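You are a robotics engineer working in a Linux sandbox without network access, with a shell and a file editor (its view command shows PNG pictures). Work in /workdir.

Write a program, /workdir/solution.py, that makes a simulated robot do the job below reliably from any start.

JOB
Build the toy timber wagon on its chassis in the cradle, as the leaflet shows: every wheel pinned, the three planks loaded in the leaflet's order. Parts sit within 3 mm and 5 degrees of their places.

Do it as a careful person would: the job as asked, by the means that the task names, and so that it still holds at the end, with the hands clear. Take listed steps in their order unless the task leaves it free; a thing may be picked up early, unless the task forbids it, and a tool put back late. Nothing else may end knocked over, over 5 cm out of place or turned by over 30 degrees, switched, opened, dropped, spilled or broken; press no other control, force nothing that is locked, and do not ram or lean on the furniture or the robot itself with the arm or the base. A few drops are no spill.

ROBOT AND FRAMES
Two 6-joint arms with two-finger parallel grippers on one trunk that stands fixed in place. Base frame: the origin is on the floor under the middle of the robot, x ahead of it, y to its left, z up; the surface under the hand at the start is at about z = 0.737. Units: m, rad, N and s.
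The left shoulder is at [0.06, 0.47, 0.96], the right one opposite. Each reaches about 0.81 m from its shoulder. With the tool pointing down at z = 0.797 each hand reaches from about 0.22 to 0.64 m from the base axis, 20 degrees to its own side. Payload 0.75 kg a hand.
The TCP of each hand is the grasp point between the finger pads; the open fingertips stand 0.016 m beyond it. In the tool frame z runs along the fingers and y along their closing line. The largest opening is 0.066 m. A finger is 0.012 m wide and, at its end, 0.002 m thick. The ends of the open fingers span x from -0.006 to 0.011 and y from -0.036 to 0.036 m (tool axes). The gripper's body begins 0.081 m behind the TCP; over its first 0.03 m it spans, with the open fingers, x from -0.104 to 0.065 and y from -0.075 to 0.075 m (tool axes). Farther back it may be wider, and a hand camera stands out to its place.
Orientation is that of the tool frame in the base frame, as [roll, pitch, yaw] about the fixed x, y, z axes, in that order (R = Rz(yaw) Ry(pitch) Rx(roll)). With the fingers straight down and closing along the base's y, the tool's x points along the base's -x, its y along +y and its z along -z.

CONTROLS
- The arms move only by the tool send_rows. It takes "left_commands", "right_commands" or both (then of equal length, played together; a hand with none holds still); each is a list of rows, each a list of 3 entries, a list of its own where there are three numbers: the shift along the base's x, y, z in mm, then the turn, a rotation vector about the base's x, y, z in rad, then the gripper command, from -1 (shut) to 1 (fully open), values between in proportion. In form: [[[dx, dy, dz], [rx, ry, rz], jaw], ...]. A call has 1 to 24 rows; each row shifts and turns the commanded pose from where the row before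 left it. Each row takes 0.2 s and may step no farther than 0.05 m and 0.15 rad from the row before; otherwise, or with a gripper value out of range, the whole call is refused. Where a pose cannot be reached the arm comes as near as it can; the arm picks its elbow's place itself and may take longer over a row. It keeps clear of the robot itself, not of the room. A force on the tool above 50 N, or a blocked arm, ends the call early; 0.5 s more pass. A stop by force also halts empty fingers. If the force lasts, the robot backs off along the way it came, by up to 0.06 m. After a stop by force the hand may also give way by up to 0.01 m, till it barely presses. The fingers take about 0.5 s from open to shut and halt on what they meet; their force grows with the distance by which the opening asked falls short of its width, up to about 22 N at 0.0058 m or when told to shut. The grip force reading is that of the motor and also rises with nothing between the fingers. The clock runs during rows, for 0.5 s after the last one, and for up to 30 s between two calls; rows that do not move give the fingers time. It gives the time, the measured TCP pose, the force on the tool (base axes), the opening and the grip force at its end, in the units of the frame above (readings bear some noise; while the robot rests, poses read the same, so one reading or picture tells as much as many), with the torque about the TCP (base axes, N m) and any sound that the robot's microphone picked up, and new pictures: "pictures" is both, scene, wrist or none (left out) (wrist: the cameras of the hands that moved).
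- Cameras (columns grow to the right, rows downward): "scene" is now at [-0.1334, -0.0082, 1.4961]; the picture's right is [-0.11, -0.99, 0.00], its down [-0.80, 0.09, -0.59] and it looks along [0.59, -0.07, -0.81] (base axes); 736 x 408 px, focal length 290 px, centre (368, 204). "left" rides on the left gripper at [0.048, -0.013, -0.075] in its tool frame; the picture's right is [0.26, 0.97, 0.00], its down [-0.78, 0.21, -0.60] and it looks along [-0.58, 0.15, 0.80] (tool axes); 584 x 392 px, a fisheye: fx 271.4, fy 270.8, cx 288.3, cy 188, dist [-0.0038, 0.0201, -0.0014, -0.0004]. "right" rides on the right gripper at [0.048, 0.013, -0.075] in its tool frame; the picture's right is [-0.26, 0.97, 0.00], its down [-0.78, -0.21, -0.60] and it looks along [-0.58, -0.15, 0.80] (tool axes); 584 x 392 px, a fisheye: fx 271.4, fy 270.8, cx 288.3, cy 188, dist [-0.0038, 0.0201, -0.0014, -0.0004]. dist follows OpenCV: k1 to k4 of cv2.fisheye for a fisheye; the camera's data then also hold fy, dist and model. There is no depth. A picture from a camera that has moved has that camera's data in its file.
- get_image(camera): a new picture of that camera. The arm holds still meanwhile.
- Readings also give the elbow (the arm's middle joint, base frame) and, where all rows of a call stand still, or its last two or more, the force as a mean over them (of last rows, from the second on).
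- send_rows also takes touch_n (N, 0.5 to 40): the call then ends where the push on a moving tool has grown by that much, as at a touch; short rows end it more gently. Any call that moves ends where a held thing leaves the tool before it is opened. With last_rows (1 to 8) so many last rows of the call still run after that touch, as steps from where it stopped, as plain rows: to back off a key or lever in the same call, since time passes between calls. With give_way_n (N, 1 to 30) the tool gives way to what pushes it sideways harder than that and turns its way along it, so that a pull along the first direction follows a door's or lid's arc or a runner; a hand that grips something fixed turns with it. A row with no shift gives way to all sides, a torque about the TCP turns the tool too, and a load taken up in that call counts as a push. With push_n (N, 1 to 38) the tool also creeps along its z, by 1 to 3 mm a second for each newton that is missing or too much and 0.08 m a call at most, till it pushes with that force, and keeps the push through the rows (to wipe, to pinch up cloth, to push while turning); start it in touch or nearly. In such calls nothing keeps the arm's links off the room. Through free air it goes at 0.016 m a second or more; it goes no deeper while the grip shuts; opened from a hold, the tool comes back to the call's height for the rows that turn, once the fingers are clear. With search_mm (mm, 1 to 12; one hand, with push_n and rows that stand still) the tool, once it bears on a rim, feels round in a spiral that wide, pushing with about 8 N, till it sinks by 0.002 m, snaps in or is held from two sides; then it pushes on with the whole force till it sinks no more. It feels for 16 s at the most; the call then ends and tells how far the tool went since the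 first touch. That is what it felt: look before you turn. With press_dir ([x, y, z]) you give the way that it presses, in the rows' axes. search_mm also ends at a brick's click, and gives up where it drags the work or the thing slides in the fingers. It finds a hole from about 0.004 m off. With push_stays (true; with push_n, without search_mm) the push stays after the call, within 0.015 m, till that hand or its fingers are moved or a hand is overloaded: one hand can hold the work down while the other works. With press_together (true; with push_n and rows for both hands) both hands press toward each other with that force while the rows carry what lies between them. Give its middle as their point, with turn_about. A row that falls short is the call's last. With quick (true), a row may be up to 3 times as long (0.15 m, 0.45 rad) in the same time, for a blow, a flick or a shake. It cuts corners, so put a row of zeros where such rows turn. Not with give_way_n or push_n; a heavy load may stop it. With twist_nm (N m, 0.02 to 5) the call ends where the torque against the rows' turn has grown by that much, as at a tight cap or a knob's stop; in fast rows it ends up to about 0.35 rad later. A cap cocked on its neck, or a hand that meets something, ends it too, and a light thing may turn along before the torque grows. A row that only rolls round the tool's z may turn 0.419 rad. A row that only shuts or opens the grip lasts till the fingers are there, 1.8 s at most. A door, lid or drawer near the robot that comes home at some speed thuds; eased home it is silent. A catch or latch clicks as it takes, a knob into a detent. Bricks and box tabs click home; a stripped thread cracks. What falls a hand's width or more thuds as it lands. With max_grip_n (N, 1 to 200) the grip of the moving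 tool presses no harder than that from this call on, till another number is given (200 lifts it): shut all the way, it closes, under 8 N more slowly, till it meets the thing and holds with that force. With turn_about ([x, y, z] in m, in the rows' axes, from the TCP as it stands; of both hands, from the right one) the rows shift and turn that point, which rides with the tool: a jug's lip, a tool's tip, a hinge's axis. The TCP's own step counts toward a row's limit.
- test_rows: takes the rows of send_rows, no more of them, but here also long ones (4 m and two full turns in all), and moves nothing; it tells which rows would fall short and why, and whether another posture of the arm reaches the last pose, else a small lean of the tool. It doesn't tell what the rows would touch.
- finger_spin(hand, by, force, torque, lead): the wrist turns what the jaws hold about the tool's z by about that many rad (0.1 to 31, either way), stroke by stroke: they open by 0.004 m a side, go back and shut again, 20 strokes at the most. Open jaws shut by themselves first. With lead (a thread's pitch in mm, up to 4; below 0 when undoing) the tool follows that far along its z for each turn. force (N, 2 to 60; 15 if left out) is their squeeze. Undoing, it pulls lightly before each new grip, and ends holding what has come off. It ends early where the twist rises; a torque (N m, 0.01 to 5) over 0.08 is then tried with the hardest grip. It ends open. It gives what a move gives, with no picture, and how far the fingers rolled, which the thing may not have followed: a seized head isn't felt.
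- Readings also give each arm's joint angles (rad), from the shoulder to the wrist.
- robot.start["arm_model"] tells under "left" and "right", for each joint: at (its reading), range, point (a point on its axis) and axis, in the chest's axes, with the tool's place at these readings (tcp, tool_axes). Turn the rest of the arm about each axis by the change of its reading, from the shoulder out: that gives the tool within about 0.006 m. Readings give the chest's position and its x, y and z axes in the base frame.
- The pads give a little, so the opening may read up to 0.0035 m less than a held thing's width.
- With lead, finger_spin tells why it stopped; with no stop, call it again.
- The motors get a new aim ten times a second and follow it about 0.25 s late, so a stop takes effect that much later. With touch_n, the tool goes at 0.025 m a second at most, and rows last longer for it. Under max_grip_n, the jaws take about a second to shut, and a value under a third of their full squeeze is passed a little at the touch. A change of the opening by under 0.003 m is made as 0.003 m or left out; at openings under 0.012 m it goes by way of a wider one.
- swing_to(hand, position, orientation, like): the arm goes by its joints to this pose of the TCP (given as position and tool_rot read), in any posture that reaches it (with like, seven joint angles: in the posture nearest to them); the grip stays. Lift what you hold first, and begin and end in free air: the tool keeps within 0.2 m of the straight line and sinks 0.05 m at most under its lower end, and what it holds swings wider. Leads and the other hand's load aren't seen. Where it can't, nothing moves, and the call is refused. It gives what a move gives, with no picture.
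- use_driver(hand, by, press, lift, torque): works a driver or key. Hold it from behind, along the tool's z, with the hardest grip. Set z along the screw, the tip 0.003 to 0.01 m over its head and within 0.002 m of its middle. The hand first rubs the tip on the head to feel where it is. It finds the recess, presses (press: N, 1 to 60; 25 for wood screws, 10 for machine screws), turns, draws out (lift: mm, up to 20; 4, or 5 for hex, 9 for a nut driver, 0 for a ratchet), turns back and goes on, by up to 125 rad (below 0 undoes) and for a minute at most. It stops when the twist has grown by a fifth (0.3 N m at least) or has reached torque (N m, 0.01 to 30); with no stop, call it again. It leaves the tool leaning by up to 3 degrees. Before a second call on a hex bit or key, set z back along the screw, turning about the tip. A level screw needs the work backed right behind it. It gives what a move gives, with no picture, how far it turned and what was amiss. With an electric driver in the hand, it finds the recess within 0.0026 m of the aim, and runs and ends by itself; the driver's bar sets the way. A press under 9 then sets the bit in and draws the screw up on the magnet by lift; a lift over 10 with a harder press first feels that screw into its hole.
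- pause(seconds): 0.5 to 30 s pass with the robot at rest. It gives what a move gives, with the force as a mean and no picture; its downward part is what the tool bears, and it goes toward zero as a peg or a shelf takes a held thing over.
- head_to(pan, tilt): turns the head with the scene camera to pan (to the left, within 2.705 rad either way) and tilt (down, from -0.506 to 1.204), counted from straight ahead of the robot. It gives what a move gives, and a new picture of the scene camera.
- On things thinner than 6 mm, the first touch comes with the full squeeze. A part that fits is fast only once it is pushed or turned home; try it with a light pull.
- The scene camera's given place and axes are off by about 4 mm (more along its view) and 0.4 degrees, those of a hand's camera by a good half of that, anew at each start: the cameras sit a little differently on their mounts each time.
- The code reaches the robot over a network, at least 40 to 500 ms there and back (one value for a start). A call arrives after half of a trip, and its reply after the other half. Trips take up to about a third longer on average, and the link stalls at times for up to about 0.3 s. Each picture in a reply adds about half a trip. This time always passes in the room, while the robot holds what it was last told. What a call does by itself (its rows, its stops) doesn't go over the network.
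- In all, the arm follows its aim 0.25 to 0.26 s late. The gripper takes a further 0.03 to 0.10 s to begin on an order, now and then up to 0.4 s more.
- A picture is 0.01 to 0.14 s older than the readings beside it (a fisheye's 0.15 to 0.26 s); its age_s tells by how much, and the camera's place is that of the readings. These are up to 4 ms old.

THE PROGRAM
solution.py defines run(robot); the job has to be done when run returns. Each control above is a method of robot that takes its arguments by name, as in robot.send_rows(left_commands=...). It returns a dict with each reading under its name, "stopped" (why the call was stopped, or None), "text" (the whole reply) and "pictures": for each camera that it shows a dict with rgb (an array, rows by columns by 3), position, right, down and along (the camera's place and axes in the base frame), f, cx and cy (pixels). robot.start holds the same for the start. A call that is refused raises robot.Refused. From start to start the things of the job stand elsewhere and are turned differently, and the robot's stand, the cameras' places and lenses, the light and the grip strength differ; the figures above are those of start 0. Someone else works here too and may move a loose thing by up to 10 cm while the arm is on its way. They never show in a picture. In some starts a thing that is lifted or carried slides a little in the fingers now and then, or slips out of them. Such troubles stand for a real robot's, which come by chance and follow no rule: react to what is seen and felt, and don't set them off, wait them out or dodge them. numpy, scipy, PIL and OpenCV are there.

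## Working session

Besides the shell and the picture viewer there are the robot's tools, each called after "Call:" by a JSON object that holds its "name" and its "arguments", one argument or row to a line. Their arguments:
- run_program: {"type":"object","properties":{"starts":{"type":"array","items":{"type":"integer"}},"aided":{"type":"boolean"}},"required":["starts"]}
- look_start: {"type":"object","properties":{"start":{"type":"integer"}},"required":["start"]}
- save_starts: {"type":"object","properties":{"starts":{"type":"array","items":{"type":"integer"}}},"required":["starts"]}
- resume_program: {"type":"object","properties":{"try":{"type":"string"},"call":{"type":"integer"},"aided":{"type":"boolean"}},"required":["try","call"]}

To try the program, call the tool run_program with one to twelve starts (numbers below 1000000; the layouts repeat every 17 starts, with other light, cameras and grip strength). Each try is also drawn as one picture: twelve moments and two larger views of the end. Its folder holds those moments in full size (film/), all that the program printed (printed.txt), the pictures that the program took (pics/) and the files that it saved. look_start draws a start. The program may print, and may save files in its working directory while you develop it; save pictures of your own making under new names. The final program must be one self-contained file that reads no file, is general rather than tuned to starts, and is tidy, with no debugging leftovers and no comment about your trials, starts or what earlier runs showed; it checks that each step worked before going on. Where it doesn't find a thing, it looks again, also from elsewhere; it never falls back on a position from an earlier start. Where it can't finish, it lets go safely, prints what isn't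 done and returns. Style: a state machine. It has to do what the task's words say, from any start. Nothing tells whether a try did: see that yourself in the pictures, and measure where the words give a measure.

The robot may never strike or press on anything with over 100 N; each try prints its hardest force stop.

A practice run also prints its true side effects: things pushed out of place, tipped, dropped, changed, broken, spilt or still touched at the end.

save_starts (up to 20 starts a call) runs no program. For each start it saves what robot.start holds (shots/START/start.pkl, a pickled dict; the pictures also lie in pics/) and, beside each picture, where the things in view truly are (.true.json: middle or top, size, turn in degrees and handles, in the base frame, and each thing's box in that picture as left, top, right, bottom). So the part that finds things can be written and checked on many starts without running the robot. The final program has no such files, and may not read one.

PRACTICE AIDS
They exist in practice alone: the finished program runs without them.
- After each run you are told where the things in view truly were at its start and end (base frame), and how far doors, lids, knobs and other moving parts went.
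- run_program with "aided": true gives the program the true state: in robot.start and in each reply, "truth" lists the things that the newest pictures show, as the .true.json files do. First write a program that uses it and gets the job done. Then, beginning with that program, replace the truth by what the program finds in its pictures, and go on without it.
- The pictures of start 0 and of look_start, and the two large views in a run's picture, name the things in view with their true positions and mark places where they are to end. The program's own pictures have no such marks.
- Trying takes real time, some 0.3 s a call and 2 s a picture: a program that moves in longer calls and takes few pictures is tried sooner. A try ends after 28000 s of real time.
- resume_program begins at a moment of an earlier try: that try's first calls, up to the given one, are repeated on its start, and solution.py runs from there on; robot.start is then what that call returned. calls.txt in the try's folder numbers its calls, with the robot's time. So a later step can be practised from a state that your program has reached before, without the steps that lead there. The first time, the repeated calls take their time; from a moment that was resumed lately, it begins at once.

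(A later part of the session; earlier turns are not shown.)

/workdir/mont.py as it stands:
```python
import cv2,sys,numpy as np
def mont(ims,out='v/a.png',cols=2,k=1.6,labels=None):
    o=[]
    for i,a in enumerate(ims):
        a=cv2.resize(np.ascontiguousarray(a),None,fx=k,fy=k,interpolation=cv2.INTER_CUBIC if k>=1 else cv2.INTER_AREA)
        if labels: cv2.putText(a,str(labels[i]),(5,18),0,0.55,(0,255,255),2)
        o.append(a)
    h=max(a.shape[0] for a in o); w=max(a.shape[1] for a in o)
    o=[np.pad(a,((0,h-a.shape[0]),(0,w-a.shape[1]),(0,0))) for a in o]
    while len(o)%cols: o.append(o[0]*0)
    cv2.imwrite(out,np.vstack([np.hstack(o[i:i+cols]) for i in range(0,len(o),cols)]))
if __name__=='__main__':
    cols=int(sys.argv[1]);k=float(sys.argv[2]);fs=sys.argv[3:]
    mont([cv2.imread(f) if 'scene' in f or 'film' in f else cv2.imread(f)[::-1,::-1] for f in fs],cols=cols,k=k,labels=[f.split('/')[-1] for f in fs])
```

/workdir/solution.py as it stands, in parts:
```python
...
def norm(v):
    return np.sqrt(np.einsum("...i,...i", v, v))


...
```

Call:
{"name": "run_program", "arguments": {
  "starts": [210,211,212,213,214,215,216,217,218,219]
}}

```text
start 210: the program ran to its end; ended at 1711 s after 702 calls; force stops 0; side effects: none; picture: runs/038_start210/film.png
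truly, at the start (base frame, m): small wheel middle [0.373, 0.23, 0.781], turned 6.0 degrees; linchpin middle [0.618, -0.091, 0.758], turned 150.0 degrees; small wheel middle [0.413, -0.164, 0.781], turned 6.0 degrees; linchpin middle [0.321, -0.048, 0.758], turned 50.0 degrees; large wheel middle [0.469, 0.239, 0.789], turned 6.0 degrees; linchpin middle [0.41, -0.323, 0.758], turned -62.0 degrees; large wheel middle [0.509, -0.154, 0.789], turned 6.0 degrees; linchpin middle [0.444, -0.09, 0.758], turned -59.0 degrees; wagon bolster middle [0.412, 0.168, 0.762], turned 36.0 degrees; wagon bolster middle [0.383, -0.076, 0.762], turned 6.0 degrees; wagon stake middle [0.411, -0.294, 0.792], turned -84.0 degrees; wagon stake middle [0.455, -0.29, 0.792], turned -84.0 degrees; wagon stake middle [0.498, -0.286, 0.792], turned -84.0 degrees; wagon stake middle [0.541, -0.281, 0.792], turned -84.0 degrees; dark toy plank middle [0.413, 0.316, 0.766], turned -84.0 degrees; pale toy plank middle [0.405, 0.391, 0.766], turned -84.0 degrees
truly, at the end (base frame, m): small wheel middle [0.447, 0.094, 0.783], turned 6.0 degrees; small wheel middle [0.458, -0.014, 0.783], turned 6.0 degrees; linchpin middle [0.46, -0.035, 0.788], turned 133.0 degrees; large wheel middle [0.578, 0.106, 0.79], turned 6.0 degrees; linchpin middle [0.446, 0.115, 0.788], turned 62.0 degrees; large wheel middle [0.588, -0.002, 0.79], turned 6.0 degrees; linchpin middle [0.59, -0.023, 0.796], turned -172.0 degrees; wagon bolster middle [0.583, 0.053, 0.826], turned -84.0 degrees; wagon bolster middle [0.453, 0.04, 0.826], turned 94.0 degrees; wagon stake middle [0.455, 0.012, 0.852], turned -120.0 degrees; wagon stake middle [0.451, 0.067, 0.852], turned -105.0 degrees; wagon stake middle [0.586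, 0.025, 0.852], turned 75.0 degrees; wagon stake middle [0.581, 0.08, 0.852], turned -132.0 degrees; dark toy plank middle [0.518, 0.046, 0.841], turned 96.0 degrees; pale toy plank middle [0.518, 0.046, 0.852], turned 95.0 degrees; reddish toy plank middle [0.518, 0.047, 0.864], turned -84.0 degrees
Setback: stopped in row 4 (left hand): the held thing left the tool; the commanded pose is now the measured one
The wagon is built.

start 211: the program ran to its end; ended at 1483 s after 642 calls; force stops 0; side effects: none; picture: runs/038_start211/film.png
truly, at the start (base frame, m): small wheel middle [0.419, 0.284, 0.788], turned 5.0 degrees; linchpin middle [0.471, -0.042, 0.764], turned 48.0 degrees; small wheel middle [0.454, -0.114, 0.788], turned 5.0 degrees; linchpin middle [0.425, -0.265, 0.764], turned -92.0 degrees; large wheel middle [0.516, 0.292, 0.795], turned 5.0 degrees; linchpin middle [0.689, -0.112, 0.764], turned -34.0 degrees; large wheel middle [0.551, -0.105, 0.795], turned 5.0 degrees; linchpin middle [0.411, -0.321, 0.764], turned -55.0 degrees; wagon bolster middle [0.384, 0.21, 0.768], turned -99.0 degrees; wagon bolster middle [0.394, -0.115, 0.768], turned -90.0 degrees; wagon stake middle [0.451, -0.246, 0.798], turned -85.0 degrees; wagon stake middle [0.494, -0.242, 0.798], turned -85.0 degrees; wagon stake middle [0.538, -0.239, 0.798], turned -85.0 degrees; wagon stake middle [0.582, -0.235, 0.798], turned -85.0 degrees; dark toy plank middle [0.46, 0.371, 0.772], turned -85.0 degrees; pale toy plank middle [0.454, 0.446, 0.772], turned -85.0 degrees
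truly, at the end (base frame, m): small wheel middle [0.489, 0.143, 0.789], turned -176.0 degrees; linchpin middle [0.5, 0.012, 0.795], turned 84.0 degrees; small wheel middle [0.498, 0.032, 0.789], turned 4.0 degrees; linchpin middle [0.488, 0.164, 0.795], turned 39.0 degrees; large wheel middle [0.621, 0.152, 0.797], turned 4.0 degrees; linchpin middle [0.632, 0.022, 0.802], turned 157.0 degrees; large wheel middle [0.63, 0.043, 0.797], turned 4.0 degrees; wagon bolster middle [0.625, 0.098, 0.832], turned 93.0 degrees; wagon bolster middle [0.493, 0.088, 0.832], turned 93.0 degrees; wagon stake middle [0.495, 0.06, 0.858], turned -121.0 degrees; wagon stake middle [0.492, 0.116, 0.858], turned -108.0 degrees; wagon stake middle [0.627, 0.07, 0.858], turned -158.0 degrees; wagon stake middle [0.623, 0.126, 0.858], turned -133.0 degrees; dark toy plank middle [0.558, 0.093, 0.848], turned 94.0 degrees; pale toy plank middle [0.558, 0.092, 0.859], turned 95.0 degrees; reddish toy plank middle [0.558, 0.094, 0.871], turned -85.0 degrees
The wagon is built.

start 212: the program ran to its end; ended at 1494 s after 622 calls; force stops 0; side effects: none; picture: runs/038_start212/film.png
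truly, at the start (base frame, m): small wheel middle [0.494, 0.145, 0.78], turned -10.0 degrees; linchpin middle [0.342, -0.331, 0.758], turned 85.0 degrees; small wheel middle [0.428, -0.23, 0.78], turned -10.0 degrees; linchpin middle [0.463, -0.203, 0.758], turned 98.0 degrees; large wheel middle [0.586, 0.128, 0.788], turned -10.0 degrees; linchpin middle [0.379, -0.314, 0.758], turned -91.0 degrees; large wheel middle [0.519, -0.247, 0.788], turned -10.0 degrees; linchpin middle [0.371, -0.061, 0.759], turned 150.0 degrees; wagon bolster middle [0.362, -0.245, 0.762], turned 76.0 degrees; wagon bolster middle [0.495, -0.168, 0.762], turned 2.0 degrees; wagon stake middle [0.392, -0.352, 0.791], turned -100.0 degrees; wagon stake middle [0.433, -0.359, 0.791], turned -100.0 degrees; wagon stake middle [0.474, -0.366, 0.791], turned -100.0 degrees; wagon stake middle [0.516, -0.373, 0.791], turned -100.0 degrees; dark toy plank middle [0.554, 0.214, 0.766], turned -100.0 degrees; pale toy plank middle [0.566, 0.286, 0.766], turned -100.0 degrees
truly, at the end (base frame, m): small wheel middle [0.529, -0.004, 0.781], turned -10.0 degrees; small wheel middle [0.511, -0.107, 0.781], turned -10.0 degrees; linchpin middle [0.507, -0.127, 0.787], turned 173.0 degrees; large wheel middle [0.654, -0.026, 0.789], turned -10.0 degrees; large wheel middle [0.636, -0.129, 0.789], turned -10.0 degrees; linchpin middle [0.632, -0.148, 0.794], turned -56.0 degrees; wagon bolster middle [0.52, -0.056, 0.823], turned -101.0 degrees; wagon bolster middle [0.645, -0.078, 0.823], turned 79.0 degrees; wagon stake middle [0.515, -0.083, 0.848], turned -179.0 degrees; wagon stake middle [0.526, -0.03, 0.848], turned -22.0 degrees; wagon stake middle [0.639, -0.105, 0.848], turned -22.0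 degrees; dark toy plank middle [0.583, -0.068, 0.837], turned 80.0 degrees; pale toy plank middle [0.582, -0.069, 0.849], turned 80.0 degrees; reddish toy plank middle [0.582, -0.067, 0.86], turned 81.0 degrees
The wagon is built.

start 213: the program ran to its end; ended at 1511 s after 687 calls; force stops 0; side effects: none; picture: runs/038_start213/film.png
truly, at the start (base frame, m): small wheel middle [0.363, 0.237, 0.779], turned 15.0 degrees; linchpin middle [0.397, -0.029, 0.755], turned -168.0 degrees; small wheel middle [0.463, -0.146, 0.779], turned 15.0 degrees; large wheel middle [0.456, 0.261, 0.787], turned -120.0 degrees; linchpin middle [0.369, -0.106, 0.755], turned 12.0 degrees; large wheel middle [0.557, -0.121, 0.787], turned -120.0 degrees; wagon bolster middle [0.334, 0.152, 0.76], turned 134.0 degrees; wagon bolster middle [0.469, -0.078, 0.76], turned 169.0 degrees; wagon stake middle [0.482, -0.276, 0.79], turned -75.0 degrees; wagon stake middle [0.524, -0.265, 0.79], turned -75.0 degrees; wagon stake middle [0.566, -0.254, 0.79], turned -75.0 degrees; wagon stake middle [0.608, -0.243, 0.79], turned -75.0 degrees; dark toy plank middle [0.389, 0.328, 0.764], turned -75.0 degrees; pale toy plank middle [0.37, 0.401, 0.764], turned -75.0 degrees; reddish toy plank middle [0.54, 0.348, 0.764], turned 15.0 degrees; wagon chassis middle [0.52, 0.074, 0.797], turned -75.0 degrees
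truly, at the end (base frame, m): small wheel middle [0.455, 0.112, 0.78], turned -166.0 degrees; small wheel middle [0.482, 0.007, 0.78], turned 14.0 degrees; large wheel middle [0.582, 0.145, 0.788], turned 14.0 degrees; large wheel middle [0.609, 0.04, 0.788], turned 14.0 degrees; linchpin middle [0.45, 0.133, 0.786], turned -109.0 degrees; wagon bolster middle [0.596, 0.092, 0.823], turned -75.0 degrees; wagon bolster middle [0.469, 0.06, 0.823], turned -77.0 degrees; wagon stake middle [0.474, 0.033, 0.849], turned -3.0 degrees; wagon stake middle [0.463, 0.086, 0.849], turned -89.0 degrees; wagon stake middle [0.589, 0.118, 0.849], turned 33.0 degrees; dark toy plank middle [0.533, 0.077, 0.838], turned 105.0 degrees; pale toy plank middle [0.533, 0.076, 0.85], turned 104.0 degrees; reddish toy plank middle [0.533, 0.075, 0.862], turned -76.0 degrees
The wagon is built.

start 214: the program ran to its end; ended at 1618 s after 723 calls; force stops 0; side effects: none; picture: runs/038_start214/film.png
truly, at the start (base frame, m): small wheel middle [0.435, 0.127, 0.773], turned 3.0 degrees; linchpin middle [0.667, -0.195, 0.75], turned -136.0 degrees; small wheel middle [0.456, -0.269, 0.773], turned 3.0 degrees; linchpin middle [0.393, -0.363, 0.75], turned -99.0 degrees; large wheel middle [0.531, 0.132, 0.781], turned 3.0 degrees; linchpin middle [0.621, -0.268, 0.75], turned 6.0 degrees; large wheel middle [0.552, -0.264, 0.781], turned 3.0 degrees; linchpin middle [0.648, -0.455, 0.75], turned 65.0 degrees; wagon bolster middle [0.42, 0.051, 0.754], turned -7.0 degrees; wagon bolster middle [0.389, -0.227, 0.754], turned -80.0 degrees; wagon stake middle [0.448, -0.4, 0.784], turned -87.0 degrees; wagon stake middle [0.492, -0.398, 0.784], turned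 -87.0 degrees; wagon stake middle [0.535, -0.396, 0.784], turned -87.0 degrees; wagon stake middle [0.579, -0.393, 0.784], turned -87.0 degrees; dark toy plank middle [0.478, 0.212, 0.758], turned -87.0 degrees; pale toy plank middle [0.474, 0.287, 0.758], turned -87.0 degrees
truly, at the end (base frame, m): small wheel middle [0.492, -0.007, 0.774], turned -176.0 degrees; small wheel middle [0.499, -0.116, 0.774], turned 4.0 degrees; linchpin middle [0.501, -0.136, 0.78], turned 83.0 degrees; large wheel middle [0.624, 0.002, 0.782], turned 4.0 degrees; large wheel middle [0.631, -0.107, 0.782], turned 4.0 degrees; linchpin middle [0.491, 0.014, 0.78], turned -43.0 degrees; wagon bolster middle [0.627, -0.053, 0.817], turned -86.0 degrees; wagon bolster middle [0.496, -0.061, 0.817], turned 93.0 degrees; wagon stake middle [0.497, -0.089, 0.843], turned -136.0 degrees; wagon stake middle [0.494, -0.033, 0.843], turned -108.0 degrees; wagon stake middle [0.628, -0.08, 0.843], turned 82.0 degrees; wagon stake middle [0.625, -0.025, 0.843], turned -162.0 degrees; dark toy plank middle [0.561, -0.056, 0.833], turned 93.0 degrees; pale toy plank middle [0.561, -0.057, 0.844], turned 93.0 degrees; reddish toy plank middle [0.562, -0.056, 0.856], turned 93.0 degrees; ash egg cup middle [0.428, 0.779, 0.753], turned -87.0 degrees
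Setback: the dark plank is not home
Setback: stopped in row 4 (left hand): the held thing left the tool; the commanded pose is now the measured one
The wagon is built.

start 215: the program ran to its end; ended at 1427 s after 630 calls; force stops 0; side effects: none; picture: runs/038_start215/film.png
truly, at the start (base frame, m): small wheel middle [0.403, 0.15, 0.78], turned -171.0 degrees; linchpin middle [0.596, -0.335, 0.757], turned -175.0 degrees; small wheel middle [0.443, -0.245, 0.78], turned -171.0 degrees; linchpin middle [0.464, -0.447, 0.757], turned 78.0 degrees; large wheel middle [0.499, 0.16, 0.788], turned 6.0 degrees; linchpin middle [0.638, -0.268, 0.757], turned -135.0 degrees; large wheel middle [0.54, -0.235, 0.788], turned 6.0 degrees; linchpin middle [0.502, -0.422, 0.757], turned -69.0 degrees; wagon bolster middle [0.366, -0.255, 0.761], turned -93.0 degrees; wagon bolster middle [0.679, -0.217, 0.761], turned 112.0 degrees; wagon stake middle [0.442, -0.377, 0.791], turned -84.0 degrees; wagon stake middle [0.486, -0.373, 0.791], turned -84.0 degrees; wagon stake middle [0.529, -0.368, 0.791], turned -84.0 degrees; wagon stake middle [0.573, -0.364, 0.791], turned -84.0 degrees; dark toy plank middle [0.442, 0.237, 0.765], turned -84.0 degrees; pale toy plank middle [0.435, 0.312, 0.765], turned -84.0 degrees
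truly, at the end (base frame, m): small wheel middle [0.478, 0.01, 0.782], turned -174.0 degrees; linchpin middle [0.476, 0.031, 0.787], turned -11.0 degrees; small wheel middle [0.491, -0.1, 0.782], turned 6.0 degrees; large wheel middle [0.61, 0.025, 0.789], turned 6.0 degrees; linchpin middle [0.623, -0.104, 0.795], turned -121.0 degrees; large wheel middle [0.622, -0.083, 0.789], turned 6.0 degrees; linchpin middle [0.493, -0.119, 0.787], turned -157.0 degrees; wagon bolster middle [0.615, -0.029, 0.825], turned -83.0 degrees; wagon bolster middle [0.485, -0.043, 0.825], turned -85.0 degrees; wagon stake middle [0.487, -0.071, 0.851], turned 0.0 degrees; wagon stake middle [0.482, -0.016, 0.851], turned -97.0 degrees; wagon stake middle [0.618, -0.056, 0.851], turned -178.0 degrees; wagon stake middle [0.612, -0.001, 0.851], turned -141.0 degrees; dark toy plank middle [0.55, -0.035, 0.84], turned 96.0 degrees; pale toy plank middle [0.55, -0.036, 0.852], turned 96.0 degrees; reddish toy plank middle [0.55, -0.036, 0.864], turned 96.0 degrees
The wagon is built.

start 216: the program ran to its end; ended at 1508 s after 656 calls; force stops 0; side effects: none; picture: runs/038_start216/film.png
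truly, at the start (base frame, m): small wheel middle [0.418, 0.246, 0.778], turned -171.0 degrees; linchpin middle [0.365, -0.1, 0.755], turned -5.0 degrees; small wheel middle [0.401, -0.141, 0.778], turned -171.0 degrees; linchpin middle [0.329, -0.193, 0.755], turned 95.0 degrees; large wheel middle [0.512, 0.242, 0.785], turned -3.0 degrees; linchpin middle [0.577, -0.318, 0.755], turned -45.0 degrees; large wheel middle [0.496, -0.145, 0.785], turned -3.0 degrees; linchpin middle [0.481, -0.342, 0.755], turned 56.0 degrees; wagon bolster middle [0.356, 0.138, 0.759], turned -56.0 degrees; wagon bolster middle [0.445, 0.194, 0.759], turned -174.0 degrees; wagon stake middle [0.381, -0.268, 0.788], turned -92.0 degrees; wagon stake middle [0.424, -0.27, 0.788], turned -92.0 degrees; wagon stake middle [0.466, -0.272, 0.788], turned -92.0 degrees; wagon stake middle [0.509, -0.273, 0.788], turned -92.0 degrees; dark toy plank middle [0.469, 0.325, 0.763], turned -92.0 degrees; pale toy plank middle [0.472, 0.398, 0.763], turned -92.0 degrees
truly, at the end (base frame, m): small wheel middle [0.467, 0.103, 0.779], turned 177.0 degrees; linchpin middle [0.468, 0.123, 0.784], turned 41.0 degrees; small wheel middle [0.461, -0.004, 0.779], turned -3.0 degrees; large wheel middle [0.595, 0.096, 0.787], turned -3.0 degrees; linchpin middle [0.589, -0.031, 0.792], turned 173.0 degrees; large wheel middle [0.59, -0.011, 0.786], turned -3.0 degrees; linchpin middle [0.46, -0.025, 0.784], turned 177.0 degrees; wagon bolster middle [0.464, 0.049, 0.821], turned 86.0 degrees; wagon bolster middle [0.592, 0.043, 0.821], turned 87.0 degrees; wagon stake middle [0.461, 0.022, 0.846], turned -153.0 degrees; wagon stake middle [0.466, 0.076, 0.846], turned -128.0 degrees; wagon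 stake middle [0.591, 0.015, 0.846], turned -165.0 degrees; wagon stake middle [0.593, 0.069, 0.846], turned -149.0 degrees; dark toy plank middle [0.529, 0.046, 0.836], turned 87.0 degrees; pale toy plank middle [0.527, 0.046, 0.847], turned 87.0 degrees; reddish toy plank middle [0.528, 0.046, 0.859], turned 87.0 degrees
Setback: the reddish plank is not home
The wagon is built.

start 217: the program ran to its end; ended at 1871 s after 741 calls; force stops 0; side effects: none; picture: runs/038_start217/film.png
truly, at the start (base frame, m): small wheel middle [0.399, 0.289, 0.787], turned -44.0 degrees; small wheel middle [0.436, -0.116, 0.787], turned -44.0 degrees; linchpin middle [0.346, 0.084, 0.763], turned 116.0 degrees; large wheel middle [0.498, 0.298, 0.795], turned -119.0 degrees; linchpin middle [0.41, -0.295, 0.763], turned -119.0 degrees; large wheel middle [0.535, -0.107, 0.795], turned -119.0 degrees; linchpin middle [0.565, -0.013, 0.763], turned 81.0 degrees; wagon bolster middle [0.333, 0.165, 0.768], turned 111.0 degrees; wagon bolster middle [0.369, -0.016, 0.768], turned 158.0 degrees; wagon stake middle [0.433, -0.251, 0.798], turned -85.0 degrees; wagon stake middle [0.478, -0.247, 0.798], turned -85.0 degrees; wagon stake middle [0.522, -0.243, 0.798], turned -85.0 degrees; wagon stake middle [0.567, -0.239, 0.798], turned -85.0 degrees; dark toy plank middle [0.441, 0.378, 0.772], turned -85.0 degrees; pale toy plank middle [0.434, 0.455, 0.772], turned -85.0 degrees; reddish toy plank middle [0.598, 0.372, 0.772], turned 5.0 degrees
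truly, at the end (base frame, m): small wheel middle [0.472, 0.146, 0.788], turned -175.0 degrees; linchpin middle [0.47, 0.168, 0.794], turned 25.0 degrees; small wheel middle [0.482, 0.033, 0.788], turned 5.0 degrees; large wheel middle [0.606, 0.157, 0.796], turned 5.0 degrees; large wheel middle [0.616, 0.046, 0.796], turned 5.0 degrees; linchpin middle [0.618, 0.024, 0.802], turned 159.0 degrees; wagon bolster middle [0.611, 0.102, 0.833], turned -84.0 degrees; wagon bolster middle [0.477, 0.091, 0.833], turned 95.0 degrees; wagon stake middle [0.48, 0.062, 0.859], turned -3.0 degrees; wagon stake middle [0.475, 0.119, 0.859], turned 35.0 degrees; wagon stake middle [0.614, 0.074, 0.859], turned -1.0 degrees; wagon stake middle [0.608, 0.13, 0.859], turned 17.0 degrees; dark toy plank middle [0.542, 0.096, 0.848], turned 95.0 degrees; pale toy plank middle [0.544, 0.096, 0.86], turned 95.0 degrees; reddish toy plank middle [0.544, 0.095, 0.872], turned -85.0 degrees; plywood panel middle [0.579, -0.782, 0.818], turned -83.0 degrees
Setback: the fingers are held up over the linchpin
Setback: the fingers did not close on the linchpin
The wagon is built.

start 218: the program ran to its end; ended at 1638 s after 681 calls; force stops 0; side effects: none; picture: runs/038_start218/film.png
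truly, at the start (base frame, m): small wheel middle [0.394, 0.161, 0.774], turned -3.0 degrees; linchpin middle [0.471, -0.281, 0.75], turned -19.0 degrees; small wheel middle [0.371, -0.239, 0.774], turned -3.0 degrees; linchpin middle [0.544, -0.183, 0.75], turned 6.0 degrees; large wheel middle [0.492, 0.156, 0.782], turned -169.0 degrees; linchpin middle [0.478, -0.412, 0.75], turned -10.0 degrees; large wheel middle [0.469, -0.244, 0.782], turned -169.0 degrees; linchpin middle [0.516, -0.422, 0.75], turned 116.0 degrees; wagon bolster middle [0.435, -0.167, 0.755], turned -11.0 degrees; wagon bolster middle [0.322, -0.044, 0.755], turned -150.0 degrees; wagon stake middle [0.349, -0.369, 0.785], turned -93.0 degrees; wagon stake middle [0.393, -0.372, 0.785], turned -93.0 degrees; wagon stake middle [0.437, -0.374, 0.785], turned -93.0 degrees; wagon stake middle [0.481, -0.377, 0.785], turned -93.0 degrees; dark toy plank middle [0.448, 0.241, 0.759], turned -93.0 degrees; pale toy plank middle [0.452, 0.317, 0.759], turned -93.0 degrees
truly, at the end (base frame, m): small wheel middle [0.446, 0.011, 0.775], turned 176.0 degrees; linchpin middle [0.448, 0.03, 0.781], turned -14.0 degrees; small wheel middle [0.44, -0.101, 0.775], turned -4.0 degrees; linchpin middle [0.571, -0.13, 0.789], turned 166.0 degrees; large wheel middle [0.579, 0.001, 0.783], turned -4.0 degrees; linchpin middle [0.439, -0.122, 0.781], turned 171.0 degrees; large wheel middle [0.572, -0.109, 0.783], turned -4.0 degrees; wagon bolster middle [0.575, -0.054, 0.819], turned 87.0 degrees; wagon bolster middle [0.443, -0.046, 0.819], turned -94.0 degrees; wagon stake middle [0.441, -0.073, 0.845], turned -152.0 degrees; wagon stake middle [0.445, -0.018, 0.845], turned -128.0 degrees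; wagon stake middle [0.574, -0.082, 0.845], turned -127.0 degrees; wagon stake middle [0.577, -0.026, 0.845], turned -172.0 degrees; dark toy plank middle [0.51, -0.05, 0.834], turned 87.0 degrees; pale toy plank middle [0.51, -0.05, 0.846], turned 86.0 degrees; reddish toy plank middle [0.511, -0.049, 0.858], turned 86.0 degrees
Setback: stopped in row 4 (left hand): the held thing left the tool; the commanded pose is now the measured one
The wagon is built.

start 219: the program ran to its end; ended at 1485 s after 675 calls; force stops 0; side effects: none; picture: runs/038_start219/film.png
truly, at the start (base frame, m): small wheel middle [0.52, 0.155, 0.783], turned -1.0 degrees; linchpin middle [0.453, -0.257, 0.759], turned -42.0 degrees; small wheel middle [0.511, -0.25, 0.783], turned -1.0 degrees; linchpin middle [0.734, -0.294, 0.759], turned 124.0 degrees; large wheel middle [0.619, 0.152, 0.791], turned -116.0 degrees; large wheel middle [0.609, -0.252, 0.791], turned -116.0 degrees; linchpin middle [0.459, -0.22, 0.759], turned -76.0 degrees; wagon bolster middle [0.464, 0.043, 0.763], turned 111.0 degrees; wagon bolster middle [0.468, -0.184, 0.763], turned -173.0 degrees; wagon stake middle [0.493, -0.383, 0.794], turned -91.0 degrees; wagon stake middle [0.537, -0.384, 0.794], turned -91.0 degrees; wagon stake middle [0.582, -0.385, 0.794], turned -91.0 degrees; wagon stake middle [0.626, -0.386, 0.794], turned -91.0 degrees; dark toy plank middle [0.571, 0.237, 0.767], turned -91.0 degrees; pale toy plank middle [0.573, 0.314, 0.767], turned -91.0 degrees; reddish toy plank middle [0.726, 0.214, 0.767], turned -1.0 degrees
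truly, at the end (base frame, m): small wheel middle [0.577, 0.005, 0.784], turned -1.0 degrees; linchpin middle [0.575, -0.127, 0.79], turned 134.0 degrees; small wheel middle [0.575, -0.106, 0.784], turned -1.0 degrees; large wheel middle [0.711, 0.003, 0.792], turned -1.0 degrees; large wheel middle [0.709, -0.108, 0.792], turned -1.0 degrees; wagon bolster middle [0.71, -0.052, 0.828], turned 90.0 degrees; wagon bolster middle [0.576, -0.05, 0.828], turned 88.0 degrees; wagon stake middle [0.575, -0.078, 0.855], turned -126.0 degrees; wagon stake middle [0.577, -0.022, 0.855], turned -109.0 degrees; dark toy plank middle [0.641, -0.052, 0.844], turned 89.0 degrees; pale toy plank middle [0.641, -0.051, 0.856], turned 89.0 degrees; reddish toy plank middle [0.642, -0.051, 0.867], turned 88.0 degrees
The wagon is built.
```

```bash
cd /workdir && cp solution.py old/solution038.py && python - <<'EOF'
import numpy as np
D={210:[(583,53),(453,40),(518,46),(518,46),(518,47)],211:[(625,98),(493,88),(558,93),(558,92),(558,94)],212:[(645,-78),(520,-56),(583,-68),(582,-69),(582,-67)],
213:[(596,92),(469,60),(533,77),(533,76),(533,75)],214:[(627,-53),(496,-61),(561,-56),(561,-57),(562,-56)],215:[(615,-29),(485,-43),(550,-35),(550,-36),(550,-36)],
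216:[(592,43),(464,49),(529,46),(527,46),(528,46)],217:[(611,102),(477,91),(542,96),(544,96),(544,95)],218:[(575,-54),(443,-46),(510,-50),(510,-50),(511,-49)],219:[(710,-52),(576,-50),(641,-52),(641,-51),(642,-51)]}
for s,v in D.items():
    v=np.array(v,float); print(s,np.round(np.linalg.norm(v[2:]-v[:2].mean(0),axis=1),1))
EOF
cat > ends.py <<'EOF'
# ends.py run : last wagon views of both hands for each try of a run
import sys,glob,cv2,numpy as np
from mont import mont
ims=[];L=[]
for d in sorted(glob.glob(f'runs/{sys.argv[1]}_*')):
    for side in ('left','right'):
        for f in sorted(glob.glob(f'{d}/pics/*_{side}.png'),key=lambda f:-int(f.split('/')[-1].split('_')[0]))[3:9]:
            a=cv2.imread(f)[::-1,::-1]; b,g,r=np.moveaxis(a.astype(float)+8,2,0); m=(b>1.25*g)&(b>1.4*r)|(r>2.2*g)&(r>2.2*b)
            if m.sum()>900:
                y,x=np.nonzero(m); x=int(np.clip(x.mean(),140,444)); y=int(np.clip(y.mean()-20,140,252))
                ims.append(a[y-140:y+140,x-140:x+140]); L.append(d[-3:]+' '+side); break
mont(ims,cols=6 if len(ims)>20 else 5,k=1.3,labels=L)
EOF
python ends.py 038
```

```text
210 [0.5 0.5 0.5]
211 [1.  1.4 1.4]
212 [1.1 2.1 0.5]
213 [1.1 0.5 1.1]
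214 [1.1 0.5 1.1]
215 [1. 0. 0.]
216 [1. 1. 0.]
217 [2.1 0.5 1.5]
218 [1.  1.  2.2]
219 [2.2 2.  1. ]
```

View /workdir/v/a.png

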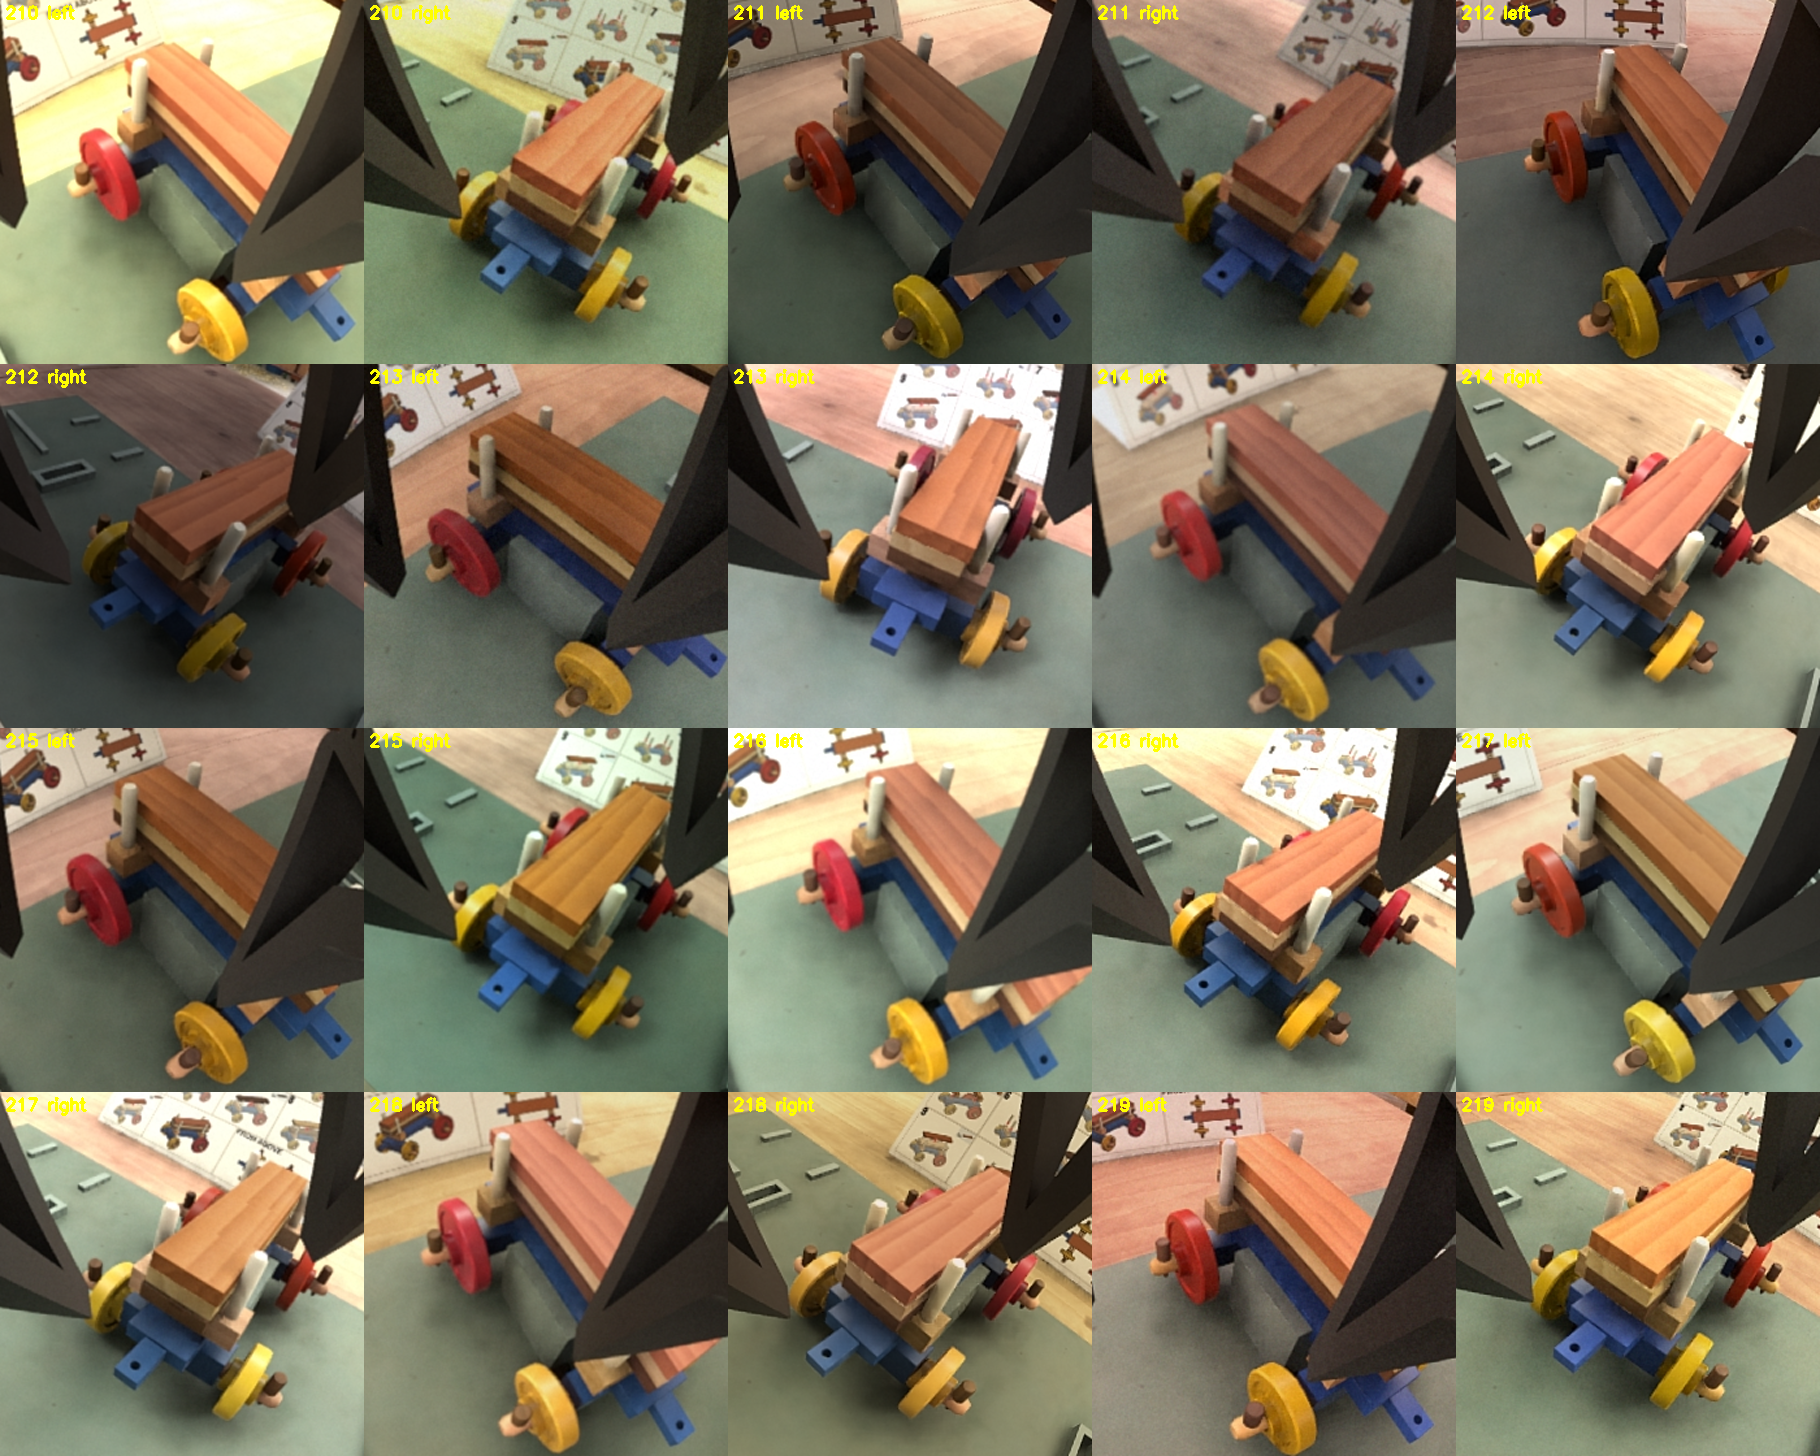

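```bash
cd /workdir && cat src/*.py | cmp - solution.py && cmp solution.py old/solution038.py && echo clean
```

```text
clean
```

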